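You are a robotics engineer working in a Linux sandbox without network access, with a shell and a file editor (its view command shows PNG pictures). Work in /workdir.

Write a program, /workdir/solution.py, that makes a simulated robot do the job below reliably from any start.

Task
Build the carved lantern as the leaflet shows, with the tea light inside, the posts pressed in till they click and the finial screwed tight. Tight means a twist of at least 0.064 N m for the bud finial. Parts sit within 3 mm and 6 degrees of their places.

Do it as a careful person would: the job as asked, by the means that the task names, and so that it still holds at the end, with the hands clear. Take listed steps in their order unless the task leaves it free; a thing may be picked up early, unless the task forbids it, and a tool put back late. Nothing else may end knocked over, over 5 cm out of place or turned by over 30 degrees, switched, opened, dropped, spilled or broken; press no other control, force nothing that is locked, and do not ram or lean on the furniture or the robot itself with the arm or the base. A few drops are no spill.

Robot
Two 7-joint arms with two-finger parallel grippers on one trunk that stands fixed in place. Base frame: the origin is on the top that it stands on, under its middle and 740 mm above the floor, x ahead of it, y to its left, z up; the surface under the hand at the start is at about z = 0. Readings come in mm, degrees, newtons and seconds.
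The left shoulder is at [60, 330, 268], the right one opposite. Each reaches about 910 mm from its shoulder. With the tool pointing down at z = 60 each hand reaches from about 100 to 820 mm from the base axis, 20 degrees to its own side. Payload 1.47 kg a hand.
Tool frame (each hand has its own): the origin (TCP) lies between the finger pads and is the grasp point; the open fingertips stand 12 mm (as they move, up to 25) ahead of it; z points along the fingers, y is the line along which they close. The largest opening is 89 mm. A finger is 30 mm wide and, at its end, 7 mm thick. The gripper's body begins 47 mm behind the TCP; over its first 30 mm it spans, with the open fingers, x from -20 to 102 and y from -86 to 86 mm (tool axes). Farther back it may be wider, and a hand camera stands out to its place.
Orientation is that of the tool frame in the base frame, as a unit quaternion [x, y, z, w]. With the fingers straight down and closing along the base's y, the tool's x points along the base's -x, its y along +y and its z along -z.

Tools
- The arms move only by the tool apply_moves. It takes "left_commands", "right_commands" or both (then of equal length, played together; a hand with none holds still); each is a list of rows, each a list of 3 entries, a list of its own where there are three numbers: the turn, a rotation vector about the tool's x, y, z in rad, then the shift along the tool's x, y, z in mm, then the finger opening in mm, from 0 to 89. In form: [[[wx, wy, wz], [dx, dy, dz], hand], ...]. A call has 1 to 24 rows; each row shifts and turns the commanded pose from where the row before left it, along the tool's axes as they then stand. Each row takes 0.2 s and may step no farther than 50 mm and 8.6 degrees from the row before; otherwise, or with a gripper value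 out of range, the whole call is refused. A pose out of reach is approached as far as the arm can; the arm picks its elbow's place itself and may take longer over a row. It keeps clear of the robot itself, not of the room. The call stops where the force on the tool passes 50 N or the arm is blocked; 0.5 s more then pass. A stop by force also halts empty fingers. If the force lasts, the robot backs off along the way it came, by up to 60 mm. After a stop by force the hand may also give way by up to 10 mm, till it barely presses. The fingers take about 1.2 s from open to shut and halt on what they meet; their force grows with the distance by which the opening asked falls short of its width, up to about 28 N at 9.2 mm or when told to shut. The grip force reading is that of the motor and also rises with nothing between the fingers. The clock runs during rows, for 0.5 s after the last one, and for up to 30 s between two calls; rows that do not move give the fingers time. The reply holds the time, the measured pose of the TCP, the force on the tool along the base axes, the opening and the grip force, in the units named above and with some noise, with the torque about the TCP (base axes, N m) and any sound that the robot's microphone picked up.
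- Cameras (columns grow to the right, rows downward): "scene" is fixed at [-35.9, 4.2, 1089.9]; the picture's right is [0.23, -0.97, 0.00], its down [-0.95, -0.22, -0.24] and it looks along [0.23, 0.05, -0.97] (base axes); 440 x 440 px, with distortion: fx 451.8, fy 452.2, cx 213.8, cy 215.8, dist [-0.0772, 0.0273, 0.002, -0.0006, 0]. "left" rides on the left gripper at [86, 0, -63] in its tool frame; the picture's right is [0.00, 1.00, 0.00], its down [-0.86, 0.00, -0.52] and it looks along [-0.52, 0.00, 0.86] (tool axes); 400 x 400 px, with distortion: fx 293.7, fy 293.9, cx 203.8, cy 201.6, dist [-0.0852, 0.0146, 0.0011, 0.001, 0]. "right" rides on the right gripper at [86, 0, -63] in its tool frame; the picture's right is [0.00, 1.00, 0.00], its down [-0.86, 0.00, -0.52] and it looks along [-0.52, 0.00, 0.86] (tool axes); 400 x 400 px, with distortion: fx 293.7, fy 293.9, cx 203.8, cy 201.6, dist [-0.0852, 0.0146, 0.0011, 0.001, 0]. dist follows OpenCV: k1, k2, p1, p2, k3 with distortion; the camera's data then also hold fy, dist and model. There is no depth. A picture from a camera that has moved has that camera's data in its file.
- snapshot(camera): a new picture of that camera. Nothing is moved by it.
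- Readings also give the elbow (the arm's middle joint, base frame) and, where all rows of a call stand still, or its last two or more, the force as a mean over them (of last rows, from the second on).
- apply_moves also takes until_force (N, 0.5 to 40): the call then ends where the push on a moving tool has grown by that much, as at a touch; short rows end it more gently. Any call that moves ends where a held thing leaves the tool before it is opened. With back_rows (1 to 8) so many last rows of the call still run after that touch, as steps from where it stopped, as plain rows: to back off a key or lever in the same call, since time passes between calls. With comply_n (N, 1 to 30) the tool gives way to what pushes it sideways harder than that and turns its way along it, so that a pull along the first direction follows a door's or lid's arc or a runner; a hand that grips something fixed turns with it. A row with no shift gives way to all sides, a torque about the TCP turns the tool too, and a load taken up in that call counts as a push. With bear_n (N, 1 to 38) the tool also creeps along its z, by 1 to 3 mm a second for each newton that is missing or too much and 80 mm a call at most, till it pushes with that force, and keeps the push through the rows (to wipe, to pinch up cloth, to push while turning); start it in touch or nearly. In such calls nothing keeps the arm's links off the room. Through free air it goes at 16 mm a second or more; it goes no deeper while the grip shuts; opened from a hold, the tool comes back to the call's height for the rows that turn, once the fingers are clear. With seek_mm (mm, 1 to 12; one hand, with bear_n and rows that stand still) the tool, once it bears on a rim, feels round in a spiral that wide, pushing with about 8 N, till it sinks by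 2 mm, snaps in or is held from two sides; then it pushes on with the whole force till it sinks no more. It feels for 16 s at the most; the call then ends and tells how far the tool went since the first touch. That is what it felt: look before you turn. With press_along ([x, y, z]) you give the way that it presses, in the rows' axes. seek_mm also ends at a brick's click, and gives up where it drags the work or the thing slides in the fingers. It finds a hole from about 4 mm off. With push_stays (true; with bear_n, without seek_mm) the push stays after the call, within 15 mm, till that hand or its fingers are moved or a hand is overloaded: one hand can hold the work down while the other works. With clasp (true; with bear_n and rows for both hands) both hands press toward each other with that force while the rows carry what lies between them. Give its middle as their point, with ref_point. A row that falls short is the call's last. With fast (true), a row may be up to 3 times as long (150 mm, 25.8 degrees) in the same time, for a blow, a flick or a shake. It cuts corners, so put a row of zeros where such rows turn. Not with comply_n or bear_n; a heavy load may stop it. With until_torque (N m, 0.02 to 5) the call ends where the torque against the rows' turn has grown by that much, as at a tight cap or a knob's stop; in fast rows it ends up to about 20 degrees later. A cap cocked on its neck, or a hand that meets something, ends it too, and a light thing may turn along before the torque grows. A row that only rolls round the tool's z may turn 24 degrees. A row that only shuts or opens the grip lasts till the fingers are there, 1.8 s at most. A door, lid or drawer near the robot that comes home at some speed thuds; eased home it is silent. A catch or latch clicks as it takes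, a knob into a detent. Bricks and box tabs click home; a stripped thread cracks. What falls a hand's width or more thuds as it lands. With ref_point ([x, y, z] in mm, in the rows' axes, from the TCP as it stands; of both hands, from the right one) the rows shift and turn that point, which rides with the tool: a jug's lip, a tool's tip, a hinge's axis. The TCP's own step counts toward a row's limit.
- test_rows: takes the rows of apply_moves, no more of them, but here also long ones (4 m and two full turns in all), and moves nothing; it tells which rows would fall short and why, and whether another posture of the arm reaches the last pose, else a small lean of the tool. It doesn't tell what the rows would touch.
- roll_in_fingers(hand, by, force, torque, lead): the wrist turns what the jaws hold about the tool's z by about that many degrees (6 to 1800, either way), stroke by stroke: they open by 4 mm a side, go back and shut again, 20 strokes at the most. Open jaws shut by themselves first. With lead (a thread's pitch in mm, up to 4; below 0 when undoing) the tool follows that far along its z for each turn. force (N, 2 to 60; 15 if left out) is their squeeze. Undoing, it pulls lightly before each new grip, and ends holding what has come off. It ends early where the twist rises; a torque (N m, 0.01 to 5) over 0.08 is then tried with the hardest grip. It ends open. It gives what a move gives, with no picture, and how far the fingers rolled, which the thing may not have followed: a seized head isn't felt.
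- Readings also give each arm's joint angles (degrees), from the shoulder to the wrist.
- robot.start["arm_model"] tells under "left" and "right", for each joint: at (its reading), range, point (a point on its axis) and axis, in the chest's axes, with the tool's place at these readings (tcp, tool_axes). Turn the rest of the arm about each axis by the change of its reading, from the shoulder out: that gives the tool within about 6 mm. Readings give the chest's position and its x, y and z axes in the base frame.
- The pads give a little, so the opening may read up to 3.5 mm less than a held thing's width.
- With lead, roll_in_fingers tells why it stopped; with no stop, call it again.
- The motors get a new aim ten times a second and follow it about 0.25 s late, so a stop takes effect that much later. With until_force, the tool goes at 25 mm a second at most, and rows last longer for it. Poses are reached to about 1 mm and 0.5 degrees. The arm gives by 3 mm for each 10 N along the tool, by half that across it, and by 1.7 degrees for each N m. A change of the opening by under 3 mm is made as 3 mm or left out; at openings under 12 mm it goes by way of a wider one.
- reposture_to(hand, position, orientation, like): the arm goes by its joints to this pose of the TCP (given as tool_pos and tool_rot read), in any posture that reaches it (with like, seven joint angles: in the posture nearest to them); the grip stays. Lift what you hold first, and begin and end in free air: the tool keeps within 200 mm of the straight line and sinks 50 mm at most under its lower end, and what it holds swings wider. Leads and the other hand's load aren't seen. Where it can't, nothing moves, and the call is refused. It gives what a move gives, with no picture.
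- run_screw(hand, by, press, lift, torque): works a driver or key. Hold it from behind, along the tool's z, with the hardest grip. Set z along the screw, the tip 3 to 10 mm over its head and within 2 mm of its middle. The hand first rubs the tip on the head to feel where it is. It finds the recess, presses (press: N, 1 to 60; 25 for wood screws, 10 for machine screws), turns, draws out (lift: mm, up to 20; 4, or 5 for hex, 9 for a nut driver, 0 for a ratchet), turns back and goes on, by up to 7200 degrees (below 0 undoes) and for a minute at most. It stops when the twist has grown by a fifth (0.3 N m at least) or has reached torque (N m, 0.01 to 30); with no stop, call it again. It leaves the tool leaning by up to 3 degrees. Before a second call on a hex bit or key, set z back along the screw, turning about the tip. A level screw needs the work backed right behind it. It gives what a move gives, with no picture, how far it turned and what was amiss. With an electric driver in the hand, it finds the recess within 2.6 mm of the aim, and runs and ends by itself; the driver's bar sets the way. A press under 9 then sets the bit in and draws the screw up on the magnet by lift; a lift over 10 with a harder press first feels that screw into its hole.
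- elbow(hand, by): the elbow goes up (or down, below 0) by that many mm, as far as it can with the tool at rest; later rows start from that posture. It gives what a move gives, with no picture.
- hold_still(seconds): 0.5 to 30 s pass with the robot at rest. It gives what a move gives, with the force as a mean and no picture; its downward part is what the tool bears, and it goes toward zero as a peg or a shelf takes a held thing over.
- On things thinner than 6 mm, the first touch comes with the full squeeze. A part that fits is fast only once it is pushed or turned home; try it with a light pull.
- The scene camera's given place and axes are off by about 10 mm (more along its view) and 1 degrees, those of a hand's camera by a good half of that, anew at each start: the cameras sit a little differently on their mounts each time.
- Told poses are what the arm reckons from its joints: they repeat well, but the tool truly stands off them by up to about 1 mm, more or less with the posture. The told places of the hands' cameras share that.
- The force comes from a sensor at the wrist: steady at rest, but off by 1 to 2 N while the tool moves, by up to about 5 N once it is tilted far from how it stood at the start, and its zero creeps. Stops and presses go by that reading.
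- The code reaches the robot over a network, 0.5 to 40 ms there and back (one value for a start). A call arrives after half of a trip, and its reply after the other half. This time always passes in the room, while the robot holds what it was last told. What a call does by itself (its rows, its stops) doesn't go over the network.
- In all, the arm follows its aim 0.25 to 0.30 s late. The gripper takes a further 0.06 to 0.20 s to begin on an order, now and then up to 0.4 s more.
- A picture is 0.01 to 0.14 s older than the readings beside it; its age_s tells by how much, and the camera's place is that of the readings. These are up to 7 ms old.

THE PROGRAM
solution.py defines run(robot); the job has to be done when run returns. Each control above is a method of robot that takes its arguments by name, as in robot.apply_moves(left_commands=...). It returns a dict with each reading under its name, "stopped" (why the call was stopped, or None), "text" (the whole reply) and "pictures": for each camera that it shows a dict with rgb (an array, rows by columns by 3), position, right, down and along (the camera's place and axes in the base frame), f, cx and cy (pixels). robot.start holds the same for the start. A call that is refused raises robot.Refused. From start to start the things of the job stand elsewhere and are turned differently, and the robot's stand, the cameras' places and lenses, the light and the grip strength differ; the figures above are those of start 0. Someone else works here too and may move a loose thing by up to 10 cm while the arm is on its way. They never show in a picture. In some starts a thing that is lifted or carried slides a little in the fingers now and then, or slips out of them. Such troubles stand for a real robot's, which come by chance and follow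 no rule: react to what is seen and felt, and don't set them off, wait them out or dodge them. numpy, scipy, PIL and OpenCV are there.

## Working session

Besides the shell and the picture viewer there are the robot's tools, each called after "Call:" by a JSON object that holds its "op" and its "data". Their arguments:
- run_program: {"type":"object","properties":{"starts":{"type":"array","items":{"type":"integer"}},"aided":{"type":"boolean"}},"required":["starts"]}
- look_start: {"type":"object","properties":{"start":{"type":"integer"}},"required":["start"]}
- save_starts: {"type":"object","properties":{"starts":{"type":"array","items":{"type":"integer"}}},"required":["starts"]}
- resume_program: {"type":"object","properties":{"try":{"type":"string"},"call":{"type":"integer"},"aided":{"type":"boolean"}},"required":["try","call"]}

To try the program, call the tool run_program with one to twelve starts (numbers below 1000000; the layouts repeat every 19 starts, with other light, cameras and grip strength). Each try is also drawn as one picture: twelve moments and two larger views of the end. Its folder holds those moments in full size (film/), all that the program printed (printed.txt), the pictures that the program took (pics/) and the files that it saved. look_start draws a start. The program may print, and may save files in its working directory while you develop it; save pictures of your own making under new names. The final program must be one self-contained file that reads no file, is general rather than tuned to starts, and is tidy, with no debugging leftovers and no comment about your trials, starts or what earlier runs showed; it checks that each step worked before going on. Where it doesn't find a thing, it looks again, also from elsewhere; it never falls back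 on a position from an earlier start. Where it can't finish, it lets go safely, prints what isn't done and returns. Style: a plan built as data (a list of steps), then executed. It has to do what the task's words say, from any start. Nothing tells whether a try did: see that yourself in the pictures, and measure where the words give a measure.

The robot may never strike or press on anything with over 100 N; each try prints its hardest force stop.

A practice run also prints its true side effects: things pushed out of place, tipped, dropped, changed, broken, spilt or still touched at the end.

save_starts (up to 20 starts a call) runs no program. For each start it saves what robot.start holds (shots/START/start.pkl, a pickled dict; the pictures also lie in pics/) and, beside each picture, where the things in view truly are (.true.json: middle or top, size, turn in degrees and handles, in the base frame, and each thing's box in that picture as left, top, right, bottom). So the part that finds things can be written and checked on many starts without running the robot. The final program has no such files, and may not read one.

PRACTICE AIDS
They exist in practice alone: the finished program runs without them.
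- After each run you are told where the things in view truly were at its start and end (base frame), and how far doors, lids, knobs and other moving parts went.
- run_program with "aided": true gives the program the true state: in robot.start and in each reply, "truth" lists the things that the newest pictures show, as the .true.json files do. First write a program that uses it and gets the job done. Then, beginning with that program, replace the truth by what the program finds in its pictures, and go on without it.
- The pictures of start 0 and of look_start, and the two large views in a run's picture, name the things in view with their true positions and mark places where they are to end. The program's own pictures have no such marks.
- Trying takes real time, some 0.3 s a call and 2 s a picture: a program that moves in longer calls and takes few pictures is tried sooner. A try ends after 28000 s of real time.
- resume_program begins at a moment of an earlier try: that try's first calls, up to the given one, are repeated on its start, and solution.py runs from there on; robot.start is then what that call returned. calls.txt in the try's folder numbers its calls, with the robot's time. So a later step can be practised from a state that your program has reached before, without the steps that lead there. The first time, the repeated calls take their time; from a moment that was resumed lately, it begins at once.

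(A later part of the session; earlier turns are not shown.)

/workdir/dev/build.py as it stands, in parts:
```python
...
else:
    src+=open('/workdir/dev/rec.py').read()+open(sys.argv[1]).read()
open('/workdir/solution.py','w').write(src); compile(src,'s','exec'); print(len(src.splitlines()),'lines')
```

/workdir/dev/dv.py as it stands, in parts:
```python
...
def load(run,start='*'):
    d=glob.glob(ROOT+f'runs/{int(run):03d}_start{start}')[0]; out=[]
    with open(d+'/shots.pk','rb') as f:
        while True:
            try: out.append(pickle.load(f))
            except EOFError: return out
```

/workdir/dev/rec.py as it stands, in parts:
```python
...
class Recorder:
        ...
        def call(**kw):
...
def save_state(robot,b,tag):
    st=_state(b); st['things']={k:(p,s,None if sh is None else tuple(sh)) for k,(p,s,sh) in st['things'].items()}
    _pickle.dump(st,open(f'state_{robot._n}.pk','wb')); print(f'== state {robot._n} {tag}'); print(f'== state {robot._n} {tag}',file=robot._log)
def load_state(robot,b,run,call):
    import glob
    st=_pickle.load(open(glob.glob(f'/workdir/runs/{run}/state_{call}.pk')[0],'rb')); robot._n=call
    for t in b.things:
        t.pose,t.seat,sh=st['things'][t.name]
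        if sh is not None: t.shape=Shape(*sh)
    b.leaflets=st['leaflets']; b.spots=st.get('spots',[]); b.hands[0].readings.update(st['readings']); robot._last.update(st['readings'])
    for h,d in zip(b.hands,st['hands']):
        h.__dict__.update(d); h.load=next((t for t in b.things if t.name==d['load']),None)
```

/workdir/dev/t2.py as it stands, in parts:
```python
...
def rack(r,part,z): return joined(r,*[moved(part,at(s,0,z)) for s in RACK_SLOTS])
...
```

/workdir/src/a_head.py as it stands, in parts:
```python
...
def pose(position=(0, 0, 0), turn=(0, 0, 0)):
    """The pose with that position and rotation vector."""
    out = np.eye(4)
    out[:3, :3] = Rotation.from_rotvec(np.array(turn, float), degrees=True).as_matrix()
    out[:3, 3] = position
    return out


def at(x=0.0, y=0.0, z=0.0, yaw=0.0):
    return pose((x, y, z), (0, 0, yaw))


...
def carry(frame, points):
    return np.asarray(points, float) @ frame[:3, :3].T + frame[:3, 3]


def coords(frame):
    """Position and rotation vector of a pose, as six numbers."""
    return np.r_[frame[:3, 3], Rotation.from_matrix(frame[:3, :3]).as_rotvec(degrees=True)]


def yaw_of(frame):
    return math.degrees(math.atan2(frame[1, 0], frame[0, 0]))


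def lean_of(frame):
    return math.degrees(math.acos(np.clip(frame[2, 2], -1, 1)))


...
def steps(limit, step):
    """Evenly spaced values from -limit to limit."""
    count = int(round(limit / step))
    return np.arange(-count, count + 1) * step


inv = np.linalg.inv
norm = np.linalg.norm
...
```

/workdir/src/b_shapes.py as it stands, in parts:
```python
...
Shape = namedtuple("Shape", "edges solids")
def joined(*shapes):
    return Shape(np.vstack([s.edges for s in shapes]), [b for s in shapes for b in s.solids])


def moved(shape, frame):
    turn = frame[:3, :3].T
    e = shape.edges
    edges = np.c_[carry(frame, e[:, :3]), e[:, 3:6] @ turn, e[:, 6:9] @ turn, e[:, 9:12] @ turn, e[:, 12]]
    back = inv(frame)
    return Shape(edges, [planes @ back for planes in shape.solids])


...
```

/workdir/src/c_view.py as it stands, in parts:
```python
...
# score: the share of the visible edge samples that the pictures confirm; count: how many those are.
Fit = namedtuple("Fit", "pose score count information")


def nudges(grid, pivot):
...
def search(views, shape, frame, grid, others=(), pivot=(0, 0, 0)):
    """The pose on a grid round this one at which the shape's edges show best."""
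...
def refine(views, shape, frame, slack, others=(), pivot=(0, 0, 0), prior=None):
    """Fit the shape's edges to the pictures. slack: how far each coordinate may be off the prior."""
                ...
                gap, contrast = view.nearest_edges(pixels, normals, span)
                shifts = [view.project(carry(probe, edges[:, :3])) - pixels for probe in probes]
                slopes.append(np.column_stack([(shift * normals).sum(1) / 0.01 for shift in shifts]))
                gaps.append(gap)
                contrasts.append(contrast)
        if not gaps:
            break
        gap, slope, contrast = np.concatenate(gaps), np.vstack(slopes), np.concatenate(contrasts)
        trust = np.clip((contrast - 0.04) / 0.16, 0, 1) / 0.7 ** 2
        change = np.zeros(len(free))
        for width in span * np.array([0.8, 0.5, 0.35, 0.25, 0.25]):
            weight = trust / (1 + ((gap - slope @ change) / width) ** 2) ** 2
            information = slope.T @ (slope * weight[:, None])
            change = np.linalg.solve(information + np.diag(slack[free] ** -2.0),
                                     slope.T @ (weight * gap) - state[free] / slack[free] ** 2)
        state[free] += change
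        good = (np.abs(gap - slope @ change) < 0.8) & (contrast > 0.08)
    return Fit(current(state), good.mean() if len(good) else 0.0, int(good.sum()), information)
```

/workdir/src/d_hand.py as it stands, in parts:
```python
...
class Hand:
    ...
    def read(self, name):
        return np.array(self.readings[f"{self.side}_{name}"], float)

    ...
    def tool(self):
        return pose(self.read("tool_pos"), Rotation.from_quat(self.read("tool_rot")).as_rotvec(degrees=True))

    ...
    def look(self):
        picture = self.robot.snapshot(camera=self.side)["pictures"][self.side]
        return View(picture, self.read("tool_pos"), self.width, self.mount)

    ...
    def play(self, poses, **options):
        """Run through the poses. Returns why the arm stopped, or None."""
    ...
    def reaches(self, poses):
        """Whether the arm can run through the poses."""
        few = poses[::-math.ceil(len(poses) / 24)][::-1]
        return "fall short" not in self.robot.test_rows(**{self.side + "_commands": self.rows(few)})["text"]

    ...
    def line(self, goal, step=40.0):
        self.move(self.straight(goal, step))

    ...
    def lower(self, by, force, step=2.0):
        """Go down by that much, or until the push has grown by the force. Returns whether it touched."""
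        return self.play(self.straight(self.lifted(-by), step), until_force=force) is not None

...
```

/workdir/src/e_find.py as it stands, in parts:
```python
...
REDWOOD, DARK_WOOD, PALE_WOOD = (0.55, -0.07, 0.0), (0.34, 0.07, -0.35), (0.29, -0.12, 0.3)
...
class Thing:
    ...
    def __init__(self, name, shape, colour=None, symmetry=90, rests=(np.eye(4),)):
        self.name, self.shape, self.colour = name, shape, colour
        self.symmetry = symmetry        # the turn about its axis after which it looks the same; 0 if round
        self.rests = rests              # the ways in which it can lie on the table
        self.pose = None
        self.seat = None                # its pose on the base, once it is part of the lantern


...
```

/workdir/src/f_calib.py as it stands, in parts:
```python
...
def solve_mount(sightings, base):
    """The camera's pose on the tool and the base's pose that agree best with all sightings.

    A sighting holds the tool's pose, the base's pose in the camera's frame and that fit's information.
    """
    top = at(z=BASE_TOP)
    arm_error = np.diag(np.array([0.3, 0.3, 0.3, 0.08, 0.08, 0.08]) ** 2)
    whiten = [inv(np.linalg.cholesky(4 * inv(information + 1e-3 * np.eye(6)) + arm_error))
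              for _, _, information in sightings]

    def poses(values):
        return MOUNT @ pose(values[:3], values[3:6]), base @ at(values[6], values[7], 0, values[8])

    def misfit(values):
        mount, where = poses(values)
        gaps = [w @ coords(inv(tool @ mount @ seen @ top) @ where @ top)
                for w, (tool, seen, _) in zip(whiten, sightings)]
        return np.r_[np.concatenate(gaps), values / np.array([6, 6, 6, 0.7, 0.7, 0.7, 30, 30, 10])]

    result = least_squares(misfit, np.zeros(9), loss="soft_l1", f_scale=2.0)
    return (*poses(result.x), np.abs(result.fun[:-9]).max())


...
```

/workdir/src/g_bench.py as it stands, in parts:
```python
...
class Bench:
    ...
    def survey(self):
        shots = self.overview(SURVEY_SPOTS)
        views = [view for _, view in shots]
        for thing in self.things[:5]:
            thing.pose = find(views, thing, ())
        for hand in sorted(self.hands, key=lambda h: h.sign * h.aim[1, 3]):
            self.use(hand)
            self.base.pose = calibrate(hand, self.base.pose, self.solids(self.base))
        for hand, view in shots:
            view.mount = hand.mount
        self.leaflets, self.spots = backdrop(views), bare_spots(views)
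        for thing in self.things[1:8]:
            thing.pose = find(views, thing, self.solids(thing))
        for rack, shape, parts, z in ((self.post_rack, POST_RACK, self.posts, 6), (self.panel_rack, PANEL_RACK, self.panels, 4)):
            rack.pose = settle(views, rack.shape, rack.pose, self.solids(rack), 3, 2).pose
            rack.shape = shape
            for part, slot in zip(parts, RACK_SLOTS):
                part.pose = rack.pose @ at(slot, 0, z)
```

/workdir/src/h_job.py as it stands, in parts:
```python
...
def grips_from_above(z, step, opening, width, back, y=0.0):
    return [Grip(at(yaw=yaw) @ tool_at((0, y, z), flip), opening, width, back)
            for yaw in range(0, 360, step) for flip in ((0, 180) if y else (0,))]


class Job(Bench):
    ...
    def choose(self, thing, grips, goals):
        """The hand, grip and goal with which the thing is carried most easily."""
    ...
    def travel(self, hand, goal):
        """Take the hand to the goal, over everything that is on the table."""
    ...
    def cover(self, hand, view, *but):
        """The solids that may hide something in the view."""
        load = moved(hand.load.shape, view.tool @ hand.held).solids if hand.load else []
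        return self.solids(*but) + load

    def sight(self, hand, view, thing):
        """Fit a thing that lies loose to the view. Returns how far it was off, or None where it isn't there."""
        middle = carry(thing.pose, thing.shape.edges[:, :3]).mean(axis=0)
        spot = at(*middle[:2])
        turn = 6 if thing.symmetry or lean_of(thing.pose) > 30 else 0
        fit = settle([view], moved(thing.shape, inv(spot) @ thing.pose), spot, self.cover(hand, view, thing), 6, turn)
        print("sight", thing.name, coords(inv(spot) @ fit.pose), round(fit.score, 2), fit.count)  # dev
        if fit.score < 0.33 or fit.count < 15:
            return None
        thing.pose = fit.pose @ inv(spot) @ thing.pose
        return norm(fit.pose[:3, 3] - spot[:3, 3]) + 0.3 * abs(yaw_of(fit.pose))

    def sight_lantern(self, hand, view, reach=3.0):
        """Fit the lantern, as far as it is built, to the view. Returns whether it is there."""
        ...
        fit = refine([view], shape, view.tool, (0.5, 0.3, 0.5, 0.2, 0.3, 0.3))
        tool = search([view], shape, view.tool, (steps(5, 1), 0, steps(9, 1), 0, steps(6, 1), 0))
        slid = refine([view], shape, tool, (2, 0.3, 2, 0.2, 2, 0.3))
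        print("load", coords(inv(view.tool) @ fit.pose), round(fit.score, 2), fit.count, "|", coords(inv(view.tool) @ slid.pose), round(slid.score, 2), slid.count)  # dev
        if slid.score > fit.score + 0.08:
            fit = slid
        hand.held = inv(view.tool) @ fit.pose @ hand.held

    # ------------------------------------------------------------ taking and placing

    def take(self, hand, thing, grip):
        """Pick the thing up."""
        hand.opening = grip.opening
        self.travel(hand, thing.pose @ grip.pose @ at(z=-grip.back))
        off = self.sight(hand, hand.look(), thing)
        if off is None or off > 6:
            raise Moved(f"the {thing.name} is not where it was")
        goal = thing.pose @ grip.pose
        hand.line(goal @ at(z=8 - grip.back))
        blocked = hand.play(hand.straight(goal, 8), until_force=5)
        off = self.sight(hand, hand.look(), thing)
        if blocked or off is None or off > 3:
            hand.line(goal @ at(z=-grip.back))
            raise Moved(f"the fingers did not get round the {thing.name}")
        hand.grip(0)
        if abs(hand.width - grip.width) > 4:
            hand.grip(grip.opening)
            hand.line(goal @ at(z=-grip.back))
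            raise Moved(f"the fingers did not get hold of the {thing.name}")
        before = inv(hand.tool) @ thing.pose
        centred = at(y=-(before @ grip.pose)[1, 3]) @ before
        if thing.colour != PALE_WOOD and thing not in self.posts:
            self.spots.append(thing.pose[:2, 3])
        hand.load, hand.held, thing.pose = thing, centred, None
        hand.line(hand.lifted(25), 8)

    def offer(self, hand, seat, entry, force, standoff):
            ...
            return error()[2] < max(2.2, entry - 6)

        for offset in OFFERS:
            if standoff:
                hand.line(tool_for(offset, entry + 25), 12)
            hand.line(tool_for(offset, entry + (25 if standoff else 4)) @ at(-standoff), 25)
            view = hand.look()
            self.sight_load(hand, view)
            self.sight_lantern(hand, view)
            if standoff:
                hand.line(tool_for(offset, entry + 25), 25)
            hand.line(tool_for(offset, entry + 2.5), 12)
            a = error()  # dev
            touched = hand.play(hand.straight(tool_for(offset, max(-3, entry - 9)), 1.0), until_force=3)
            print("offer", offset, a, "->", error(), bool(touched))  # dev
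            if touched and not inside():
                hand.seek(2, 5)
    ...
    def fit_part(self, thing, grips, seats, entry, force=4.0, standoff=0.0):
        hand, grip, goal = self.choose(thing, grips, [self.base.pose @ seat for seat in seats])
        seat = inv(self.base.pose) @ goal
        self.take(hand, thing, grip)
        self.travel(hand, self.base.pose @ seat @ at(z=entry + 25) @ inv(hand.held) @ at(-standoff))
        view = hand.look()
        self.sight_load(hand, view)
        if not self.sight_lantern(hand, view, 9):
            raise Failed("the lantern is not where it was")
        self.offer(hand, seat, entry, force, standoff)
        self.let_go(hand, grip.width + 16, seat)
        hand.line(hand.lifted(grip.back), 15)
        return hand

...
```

View /workdir/out/a.png

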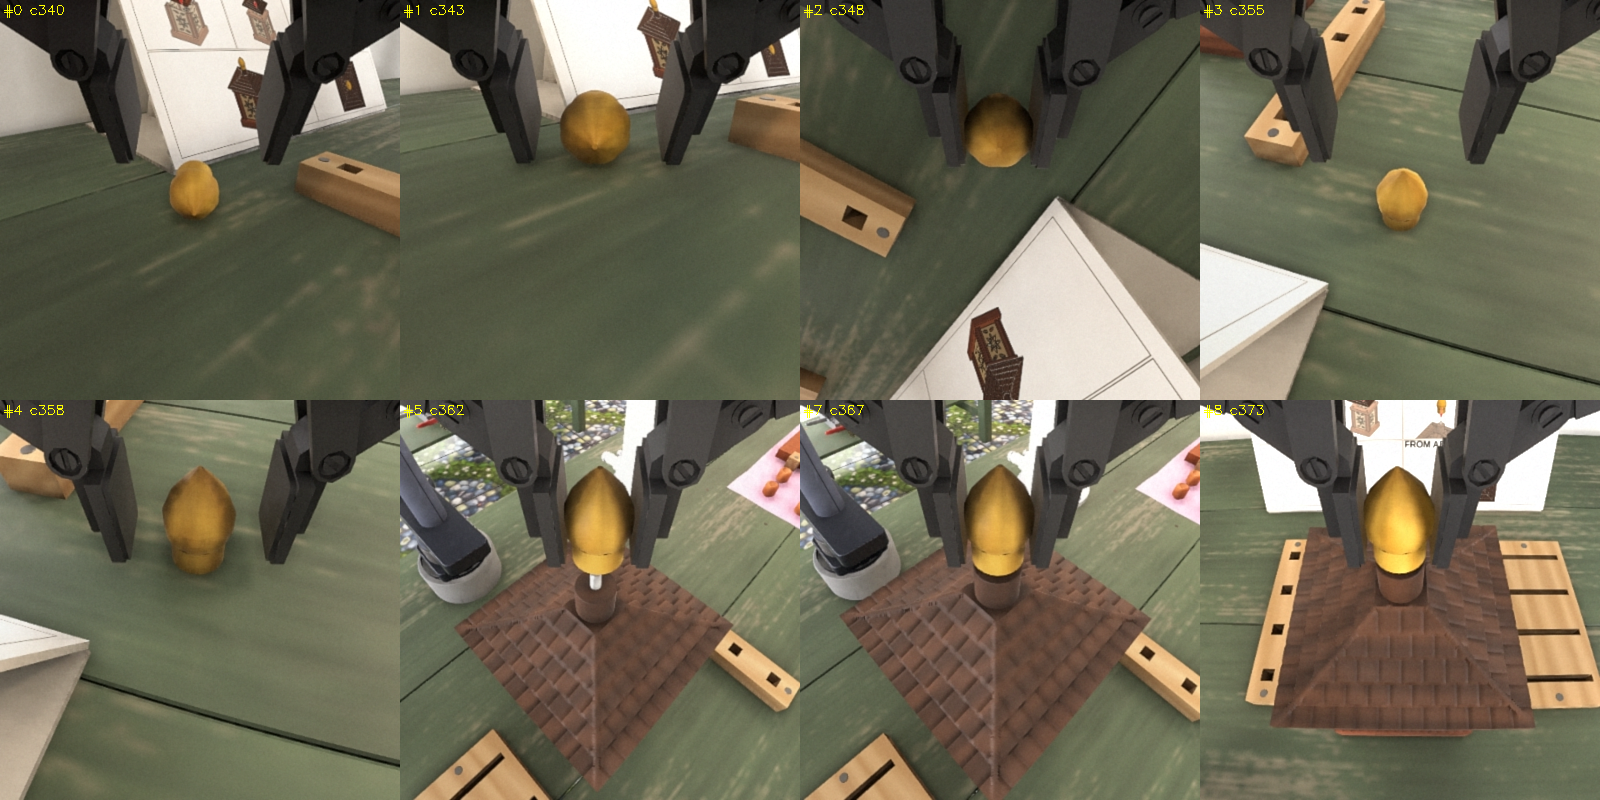

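```bash
cd /workdir; python3 - <<'E'
s=open('src/c_view.py').read()
s=s.replace("        trust = np.clip((contrast - 0.04) / 0.16, 0, 1) / 0.7 ** 2\n","""        trust = np.clip((contrast - 0.04) / 0.16, 0, 1)
        trust *= 2 * min(1.0, INDEPENDENT_SAMPLES / max(trust.sum(), 1.0))
""")
s=s.replace('''Fit = namedtuple("Fit", "pose score count information")
''','''Fit = namedtuple("Fit", "pose score count information")
INDEPENDENT_SAMPLES = 25        # neighbouring samples err alike, so more than these add nothing
''')
s+='''

def follow(views, shape, frame, slack, grid, others=()):
    """Fit a shape that has most likely stayed where it was, but may have moved as far as the grid reaches."""
    stayed = refine(views, shape, frame, slack, others)
    loose = [limit if np.ndim(values) == 0 else 3.0 for limit, values in zip(slack, grid)]
    shifted = refine(views, shape, search(views, shape, frame, grid, others), loose, others)
    print("   follow", coords(inv(frame) @ stayed.pose), round(stayed.score, 2), stayed.count, "|", coords(inv(frame) @ shifted.pose), round(shifted.score, 2), shifted.count)  # dev
    return shifted if shifted.score > stayed.score + 0.15 else stayed
'''
open('src/c_view.py','w').write(s)
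s=open('src/f_calib.py').read()
s=s.replace("4 * inv(information","inv(information")
open('src/f_calib.py','w').write(s)

s=open('src/h_job.py').read()
i=s.index('    def sight(self'); j=s.index('    # ------------------------------------------------------------ taking')
s=s[:i]+'''    def sight(self, hand, view, things, reach):
        """Fit things that stand together on the table to the view. Returns how far off they were, or None."""
        lead = things[0]
        spot = at(*carry(lead.pose, lead.shape.edges[:, :3]).mean(axis=0)[:2])
        shape = joined(*[moved(thing.shape, inv(spot) @ thing.pose) for thing in things])
        turns = lead.symmetry or lean_of(lead.pose) > 30
        grid = (steps(reach, 1.5), steps(reach, 1.5), 0, 0, 0, steps(reach, 1.5) if turns else 0)
        print("sight", lead.name, end="")  # dev
        fit = follow([view], shape, spot, (0.8, 0.8, 0.3, 0, 0, 0.5 * bool(turns)), grid, self.cover(hand, view, *things))
        if fit.score < 0.33 or fit.count < 15:
            return None
        for thing in things:
            thing.pose = fit.pose @ inv(spot) @ thing.pose
        return norm(fit.pose[:2, 3] - spot[:2, 3]) + 0.3 * abs(yaw_of(fit.pose))

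    def lantern(self):
        """The parts that are put together so far."""
        return [thing for thing in self.things if thing.seat is not None]

    def company(self, thing):
        """The thing, with the rack that it stands in."""
        return [thing.rack, thing] if thing.rack else [thing]

    def sight_load(self, hand, view):
        """Fit the held thing to the view: it may have slid and tipped between the fingers."""
        print("load", end="")  # dev
        fit = follow([view], moved(hand.load.shape, hand.held), view.tool, (0.5, 0.3, 0.4, 0.2, 0.3, 0.3),
                     (steps(5, 1), 0, steps(9, 1), 0, steps(6, 1), 0))
        hand.held = inv(view.tool) @ fit.pose @ hand.held

'''+s[j:]
s=s.replace("self.sight(hand, hand.look(), thing)","self.sight(hand, hand.look(), self.company(thing), 6)")
s=s.replace("self.sight_lantern(hand, view, 9)","self.sight(hand, view, self.lantern(), 9) is not None").replace("self.sight_lantern(hand, view)","self.sight(hand, view, self.lantern(), 3)")
s=s.replace("if not self.sight(hand, view, self.lantern(), 9) is not None:","if self.sight(hand, view, self.lantern(), 9) is None:")
s=s.replace("if thing.colour != PALE_WOOD and thing not in self.posts:","if not thing.rack:")
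s=s.replace("hand.load, hand.held, thing.pose = thing, centred, None","hand.load, hand.held, thing.pose, thing.rack = thing, centred, None, None")
open('src/h_job.py','w').write(s)
s=open('src/e_find.py').read()
s=s.replace("        self.seat = None ","        self.rack = None                # the rack that it stands in\n        self.seat = None ")
open('src/e_find.py','w').write(s)
s=open('src/g_bench.py').read()
s=s.replace("part.pose = rack.pose @ at(slot, 0, z)","part.pose, part.rack = rack.pose @ at(slot, 0, z), rack")
open('src/g_bench.py','w').write(s)
s=open('dev/rec.py').read()
s=s.replace("        if sh is not None: t.shape=Shape(*sh)\n","""        if sh is not None: t.shape=Shape(*sh)
    for r,ps in ((b.post_rack,b.posts),(b.panel_rack,b.panels)):
        for p in ps: p.rack=r if p.pose is not None and p.seat is None and lean_of(p.pose)<5 else None
""")
open('dev/rec.py','w').write(s)
E
cat > dev/x5.py <<'E'
def run(robot):
    robot=Recorder(robot); b=Job(robot); L,R=b.hands; robot.hands={'left':L,'right':R}
    load_state(robot,b,'015_start26',352); f=b.finial
    def mark(h,tag): h.heard=''; save_state(robot,b,tag)
    top=140.5+65.5
    h,g,goal=b.choose(f,grips_from_above(34,15,55,29,60),[b.base.pose@at(0,0,top,a) for a in range(0,360,30)]); seat=inv(b.roof.pose)@goal
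    b.take(h,f,g)
    b.travel(h,goal@at(z=30)@inv(h.held)); v=h.look(); b.sight_load(h,v); b.sight(h,v,[b.roof],6)
    err=lambda: coords(inv(b.roof.pose@seat)@h.tool@h.held)
    h.line(b.roof.pose@seat@at(z=14)@inv(h.held))
    print(h.lower(12,3,1.0),err()); h.look(); h.play([h.aim]); mark(h,'on stud')
    for k in range(5):
        r=h.call('roll_in_fingers',hand=h.side,by=270,lead=2.0,torque=0.1); h.aim=h.tool
        print(err(),[l for l in r['text'].splitlines() if not l.startswith(('left','right','chest','truth'))],[k for k in r if not k.startswith(('left','right'))],r['stopped'])
        h.opening=40; h.play([h.aim]); h.look()
        if r['stopped']: break
    h.play([h.aim]); mark(h,'turned')
E
python3 dev/build.py dev/x5.py
```

```text
1196 lines
```

Call:
{"op": "resume_program", "data": {"try": "015_start26", "call": 352}}

```text
start 26: the program ran to its end; ended at 591 s after 18 calls; force stops 0; side effects: fp lobe2 was pushed out of place; picture: runs/016_start26/film.png
truly, at the start (base frame, mm): lantern base middle [244.0, 18.0, 13.0], turned -91.0 degrees; brass candle cup middle [411.0, 61.0, 9.0], turned 94.0 degrees; battery tea light middle [433.0, -9.0, 19.0], turned 100.0 degrees; pierced panel middle [231.0, -140.0, 57.0], turned -90.0 degrees; pierced panel middle [283.0, -140.0, 57.0], turned -90.0 degrees; pierced panel middle [335.0, -140.0, 57.0], turned -90.0 degrees; pierced panel middle [387.0, -140.0, 57.0], turned -90.0 degrees; top frame middle [272.0, -317.0, 7.0], turned 17.0 degrees; lantern roof middle [277.0, 316.0, 39.0], turned 139.0 degrees; grooved post middle [231.0, 160.0, 74.0], turned -90.0 degrees; grooved post middle [283.0, 160.0, 74.0], turned -90.0 degrees; grooved post middle [335.0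, 160.0, 74.0], turned -90.0 degrees; grooved post middle [387.0, 160.0, 74.0], turned -90.0 degrees; bud finial middle [433.0, 254.0, 15.0], turned -38.0 degrees; carved lantern leaflet middle [583.0, 20.0, 133.0], turned -90.0 degrees; round petal middle [419.0, 488.0, 10.0], turned 89.0 degrees
truly, at the end (base frame, mm): lantern base middle [242.0, 18.0, 13.0], turned -90.0 degrees; brass candle cup middle [242.0, 18.0, 29.0], turned 92.0 degrees; battery tea light middle [243.0, 18.0, 49.0], turned -169.0 degrees; pierced panel middle [241.0, 65.0, 79.0], turned 0.0 degrees; pierced panel middle [196.0, 19.0, 79.0], turned -90.0 degrees; pierced panel middle [243.0, -28.0, 79.0], turned -179.0 degrees; top frame middle [242.0, 18.0, 141.0], turned 1.0 degrees; lantern roof middle [241.0, 19.0, 179.0], turned 91.0 degrees; grooved post middle [196.0, 64.0, 78.0], turned -180.0 degrees; grooved post middle [197.0, -28.0, 78.0], turned -179.0 degrees; grooved post middle [289.0, -27.0, 78.0], turned 179.0 degrees; right leg middle [265.0, -688.0, 10.0], turned -90.0 degrees; carved lantern leaflet middle [583.0, 20.0, 133.0], turned -90.0 degrees; crocodile head middle [134.0, -717.0, 12.0], turned -90.0 degrees; upper tail piece middle [-13.0, -660.0, 12.0], turned -85.0 degrees
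choose finial left 1.99 [381. -12.  27.] [361. -60.  14.]
sight finial   follow [ 0.06  0.24 -0.    0.    0.    0.  ] 0.26 18 | [-1.89  3.12  0.03  0.    0.    0.  ] 0.86 59
sight finial   follow [ 0.06 -0.12 -0.01  0.    0.    0.  ] 0.77 59 | [ 0.07 -0.13 -0.01  0.    0.    0.  ] 0.74 57
load   follow [ 1.14 -0.08  0.59  0.02  0.15 -0.  ] 0.43 29 | [-1.32 -0.1   3.32  0.    2.35 -0.  ] 0.84 57
sight roof   follow [-0.57 -0.39  0.01  0.    0.    0.15] 0.47 80 | [-1.9   0.37 -0.02  0.    0.    1.31] 0.6 99
True [ 0.36 -0.35 10.57  0.01  0.1  -0.13]
== state 366 on stud
[ 0.36  0.55  7.68  0.37  0.04 -0.38] ['time: 588.4', 'heard: thud', 'fingers rolled: 180.0', 'strokes: 2', 'stopped: the grip shut on nothing'] ['stopped', 'text', 'time', 'chest position', 'chest axes', 'heard', 'fingers rolled', 'strokes', 'pictures'] the grip shut on nothing
== state 370 turned
```

```bash
cd /workdir && ls && wc -l src/* dev/*.py && cat src/a_head.py src/b_shapes.py
```

```text
bak
dev
out
pics
runs
shots
solution.py
src
start0
   79 src/a_head.py
  165 src/b_shapes.py
  196 src/c_view.py
  158 src/d_hand.py
  121 src/e_find.py
   65 src/f_calib.py
   82 src/g_bench.py
  267 src/h_job.py
   53 dev/ba0.py
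    8 dev/build.py
   22 dev/c1.py
   16 dev/chk.py
   30 dev/dv.py
   22 dev/ik.py
   41 dev/lib0.py
   82 dev/lib1.py
   20 dev/m1.py
    5 dev/m2.py
    4 dev/m3.py
   13 dev/mont.py
   19 dev/overview.py
   46 dev/rec.py
   38 dev/shapefit.py
   16 dev/t1.py
   14 dev/t2.py
   11 dev/t3.py
   34 dev/v0.py
   26 dev/x1.py
   13 dev/x2.py
   22 dev/x3.py
   17 dev/x4.py
   17 dev/x5.py
 1722 total
"""Build the carved lantern: cup, tea light, posts, panels, top frame, roof and finial.

Lengths are in mm, angles in degrees, forces in N. A pose is a 4 x 4 matrix.
"""
import itertools
import math
from collections import namedtuple

import cv2
import numpy as np
from scipy.optimize import least_squares
from scipy.spatial import ConvexHull
from scipy.spatial.transform import Rotation


class Failed(Exception):
    """A step did not work."""


# ---------------------------------------------------------------- poses

def pose(position=(0, 0, 0), turn=(0, 0, 0)):
    """The pose with that position and rotation vector."""
    out = np.eye(4)
    out[:3, :3] = Rotation.from_rotvec(np.array(turn, float), degrees=True).as_matrix()
    out[:3, 3] = position
    return out


def at(x=0.0, y=0.0, z=0.0, yaw=0.0):
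    return pose((x, y, z), (0, 0, yaw))


def pitched(angle):
    return pose(turn=(0, angle, 0))


def placed(frame, position):
    """The same orientation at another position."""
    out = frame.copy()
    out[:3, 3] = position
    return out


def carry(frame, points):
    return np.asarray(points, float) @ frame[:3, :3].T + frame[:3, 3]


def coords(frame):
    """Position and rotation vector of a pose, as six numbers."""
    return np.r_[frame[:3, 3], Rotation.from_matrix(frame[:3, :3]).as_rotvec(degrees=True)]


def yaw_of(frame):
    return math.degrees(math.atan2(frame[1, 0], frame[0, 0]))


def lean_of(frame):
    return math.degrees(math.acos(np.clip(frame[2, 2], -1, 1)))


def wrap(angle, period=360.0):
    return (angle + period / 2) % period - period / 2


def unit(vectors):
    return vectors / np.maximum(np.linalg.norm(vectors, axis=-1, keepdims=True), 1e-9)


def steps(limit, step):
    """Evenly spaced values from -limit to limit."""
    count = int(round(limit / step))
    return np.arange(-count, count + 1) * step


inv = np.linalg.inv
norm = np.linalg.norm
DOWN = pitched(180)


# ---------------------------------------------------------------- shapes of the parts

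# edges: rows of point, tangent, the two faces' normals and a flag for a sharp crease.
# solids: convex bodies, each as rows of plane equations.
Shape = namedtuple("Shape", "edges solids")


def joined(*shapes):
    return Shape(np.vstack([s.edges for s in shapes]), [b for s in shapes for b in s.solids])


def moved(shape, frame):
    turn = frame[:3, :3].T
    e = shape.edges
    edges = np.c_[carry(frame, e[:, :3]), e[:, 3:6] @ turn, e[:, 6:9] @ turn, e[:, 9:12] @ turn, e[:, 12]]
    back = inv(frame)
    return Shape(edges, [planes @ back for planes in shape.solids])


def fourfold(shape):
    return joined(*[moved(shape, at(yaw=90 * k)) for k in range(4)])


def solid(points):
    """A convex body that hides what is behind it and has no edges of its own."""
    planes = ConvexHull(np.reshape(points, (-1, 3))).equations
    return Shape(np.zeros((0, 13)), [np.unique(planes.round(5), axis=0)])


def block(xs, ys, zs):
    return solid(list(itertools.product(xs, ys, zs)))


def edge_samples(start, end, first, second, spacing):
    count = max(1, int(round(norm(end - start) / spacing)))
    along = (np.arange(count)[:, None] + 0.5) / count
    tail = np.r_[unit(end - start), first, second, first @ second < 0.6]
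    return np.c_[start + along * (end - start), np.tile(tail, (count, 1))]


def loft(rings, spacing=4.0, convex=True):
    """The body through anticlockwise rings of corners, listed from the bottom up."""
    rings = np.array(rings, float)
    ahead = np.roll(rings, -1, axis=1)
    faces = unit(np.cross(ahead[1:] - rings[:-1], rings[1:] - ahead[:-1]))
    cap = np.tile([0.0, 0.0, 1.0], (1, rings.shape[1], 1))
    layers = np.concatenate([-cap, faces, cap])
    edges = []
    for k, i in np.ndindex(rings.shape[:2]):
        edges.append(edge_samples(rings[k, i], ahead[k, i], layers[k, i], layers[k + 1, i], spacing))
        if k + 1 < len(rings):
            edges.append(edge_samples(rings[k, i], rings[k + 1, i], faces[k, i - 1], faces[k, i], spacing))
    return Shape(np.vstack(edges), solid(rings).solids if convex else [])


def oblong(half_x, half_y, z):
    return [(half_x, half_y, z), (-half_x, half_y, z), (-half_x, -half_y, z), (half_x, -half_y, z)]


def circle(radius, z, count=24):
    turns = np.arange(count) * 2 * np.pi / count
    return np.c_[radius * np.cos(turns), radius * np.sin(turns), np.full(count, z)]


def squared(*profile, spacing=4.0):
    return loft([oblong(half, half, z) for half, z in profile], spacing)


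def turned(*profile, count=24):
    return loft([circle(radius, z, count) for radius, z in profile], 2.5)


def opening(ring, spacing=2.5):
    """The rim of a hole in a level face."""
    ring = np.array(ring, float)
    up = np.array([0.0, 0.0, 1.0])
    edges = [edge_samples(a, b, up, unit(np.cross(up, b - a)), spacing)
             for a, b in zip(ring, np.roll(ring, -1, axis=0))]
    return Shape(np.vstack(edges), [])


PITCH = 46.0            # from the lantern's middle to a post's axis, along either side
BASE_TOP = 26.0
TENON = 16.0
SHOULDER = 124.0        # above a post's foot
POST_LENGTH = 135.0
PANEL_HEIGHT = 106.0
FRAME_TOP = 14.0
SPIGOT = 7.5
NECK_FOOT, NECK_TOP, STUD_TOP = 45.0, 65.5, 77.0
RACK_TOP = 22.0
RACK_SLOTS = (-78.0, -26.0, 26.0, 78.0)


def post_shape():
    corner = [(11, 3.5), (11, 11), (3.5, 11), (3.5, 6), (-3.5, 6)]
    outline = np.vstack([carry(at(yaw=90 * k), [(x, y, 0) for x, y in corner]) for k in range(4)])
    body = loft([outline + (0, 0, TENON), outline + (0, 0, SHOULDER)], convex=False)
    level = np.abs(body.edges[:, 5]) < 0.5
    outer = np.abs(body.edges[:, :2]).max(axis=1) > 10
    ends = loft([outline + (0, 0, TENON), outline + (0, 0, SHOULDER)], 1.8, convex=False).edges
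    edges = np.vstack([body.edges[outer & ~level], ends[np.abs(ends[:, 5]) < 0.5]])
    return joined(Shape(edges, []), fourfold(block((3.5, 11), (3.5, 11), (TENON, SHOULDER))),
                  block((-6, 6), (-6, 6), (0, SHOULDER)),
                  turned((5, SHOULDER), (5, POST_LENGTH - 4), (3.3, POST_LENGTH), count=16))


def panel_shape():
    """Its faces look along x."""
    top = PANEL_HEIGHT
    rings = [oblong(3, half, z) for half, z in ((36, 0), (39, 3), (39, top - 3), (36, top))]
    coarse, fine = loft(rings, 3.5), loft(rings, 0.8).edges
    return joined(coarse, Shape(fine[np.abs(fine[:, 3]) > 0.9], []))


MORTISES = fourfold(moved(opening(oblong(6.15, 6.15, BASE_TOP), 1.8), at(PITCH, PITCH)))
BASE = joined(squared((65, 0), (65, 23), (62, BASE_TOP), spacing=7), MORTISES)
FRAME = joined(loft([oblong(61, 61, 0), oblong(61, 61, FRAME_TOP)], convex=False),
               opening(oblong(31.5, 31.5, FRAME_TOP)), fourfold(block((31.5, 61), (-61, 61), (0, FRAME_TOP))),
               fourfold(moved(opening(circle(5.3, FRAME_TOP, 16)), at(PITCH, PITCH))))
STUD = turned((3, NECK_TOP), (3, STUD_TOP - 1.5), (2, STUD_TOP), count=16)
ROOF = joined(squared((71.3, SPIGOT), (71.3, 13)), solid([oblong(62, 62, 13), oblong(12, 12, NECK_FOOT - 2)]),
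              turned((11.8, NECK_FOOT), (11.8, NECK_TOP)), STUD)
CUP = joined(turned((24, 0), (24, 18), count=36), opening(circle(19.7, 18, 36)))
LIGHT = joined(turned((19, 0), (19, 20), count=36), turned((2, 20), (3.5, 26), (0.5, 37), count=12))
FINIAL = joined(turned((12, 0), (12, 14)),
                turned((12.8, 14), (14.5, 19), (14.5, 25), (12, 32), (7.9, 38), (0.5, 45)))
POST = post_shape()
PANEL = panel_shape()
POST_RACK = loft([oblong(104, 18, 0), oblong(104, 18, RACK_TOP)])
PANEL_RACK = loft([oblong(104, 47, 0), oblong(104, 47, RACK_TOP)])


def fingertip(width):
    """How far the fingertips stand ahead of the tool's origin at that opening."""
    return float(np.interp(width, (0, 22, 38, 50, 70, 89), (24.7, 25.3, 24.4, 22.8, 18.4, 12.3)))


def finger_shape(width):
    tip, half = fingertip(width), width / 2
    finger = joined(block((-16, 16), (half - 0.3, half + 10), (tip - 62, tip + 1)),
                    block((-19, 19), (half + 5, half + 34), (-60, tip - 30)))
    return joined(finger, moved(finger, at(yaw=180)))



def cloud(xs, ys, zs, spacing=9.0):
    """Points on the surface of a box."""
    axes = [np.linspace(low, high, 1 + math.ceil(abs(high - low) / spacing)) for low, high in (xs, ys, zs)]
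    points = np.array(list(itertools.product(*axes)))
    return points[((points == points.min(axis=0)) | (points == points.max(axis=0))).any(axis=1)]


WRIST = np.vstack([circle(radius, -z, count) for radius, first, last, count in
                   ((39, 77, 200, 24), (80, 200, 300, 36), (120, 212, 300, 48)) for z in range(first, last, 13)]
                  + [cloud((66, 102), (-16, 16), (-82, -47)), cloud((-20, 20), (-38, 38), (-77, -47))])


def hand_points(width):
    """Points on the outside of the hand, in the tool frame."""
    tip, half = fingertip(width), width / 2
    finger = np.vstack([cloud((-15, 15), (half, half + 9), (tip - 40, tip)),
                        cloud((-19, 19), (half + 5, half + 42), (-77, tip - 38))])
    return np.vstack([finger, finger * (1, -1, 1), WRIST])
```

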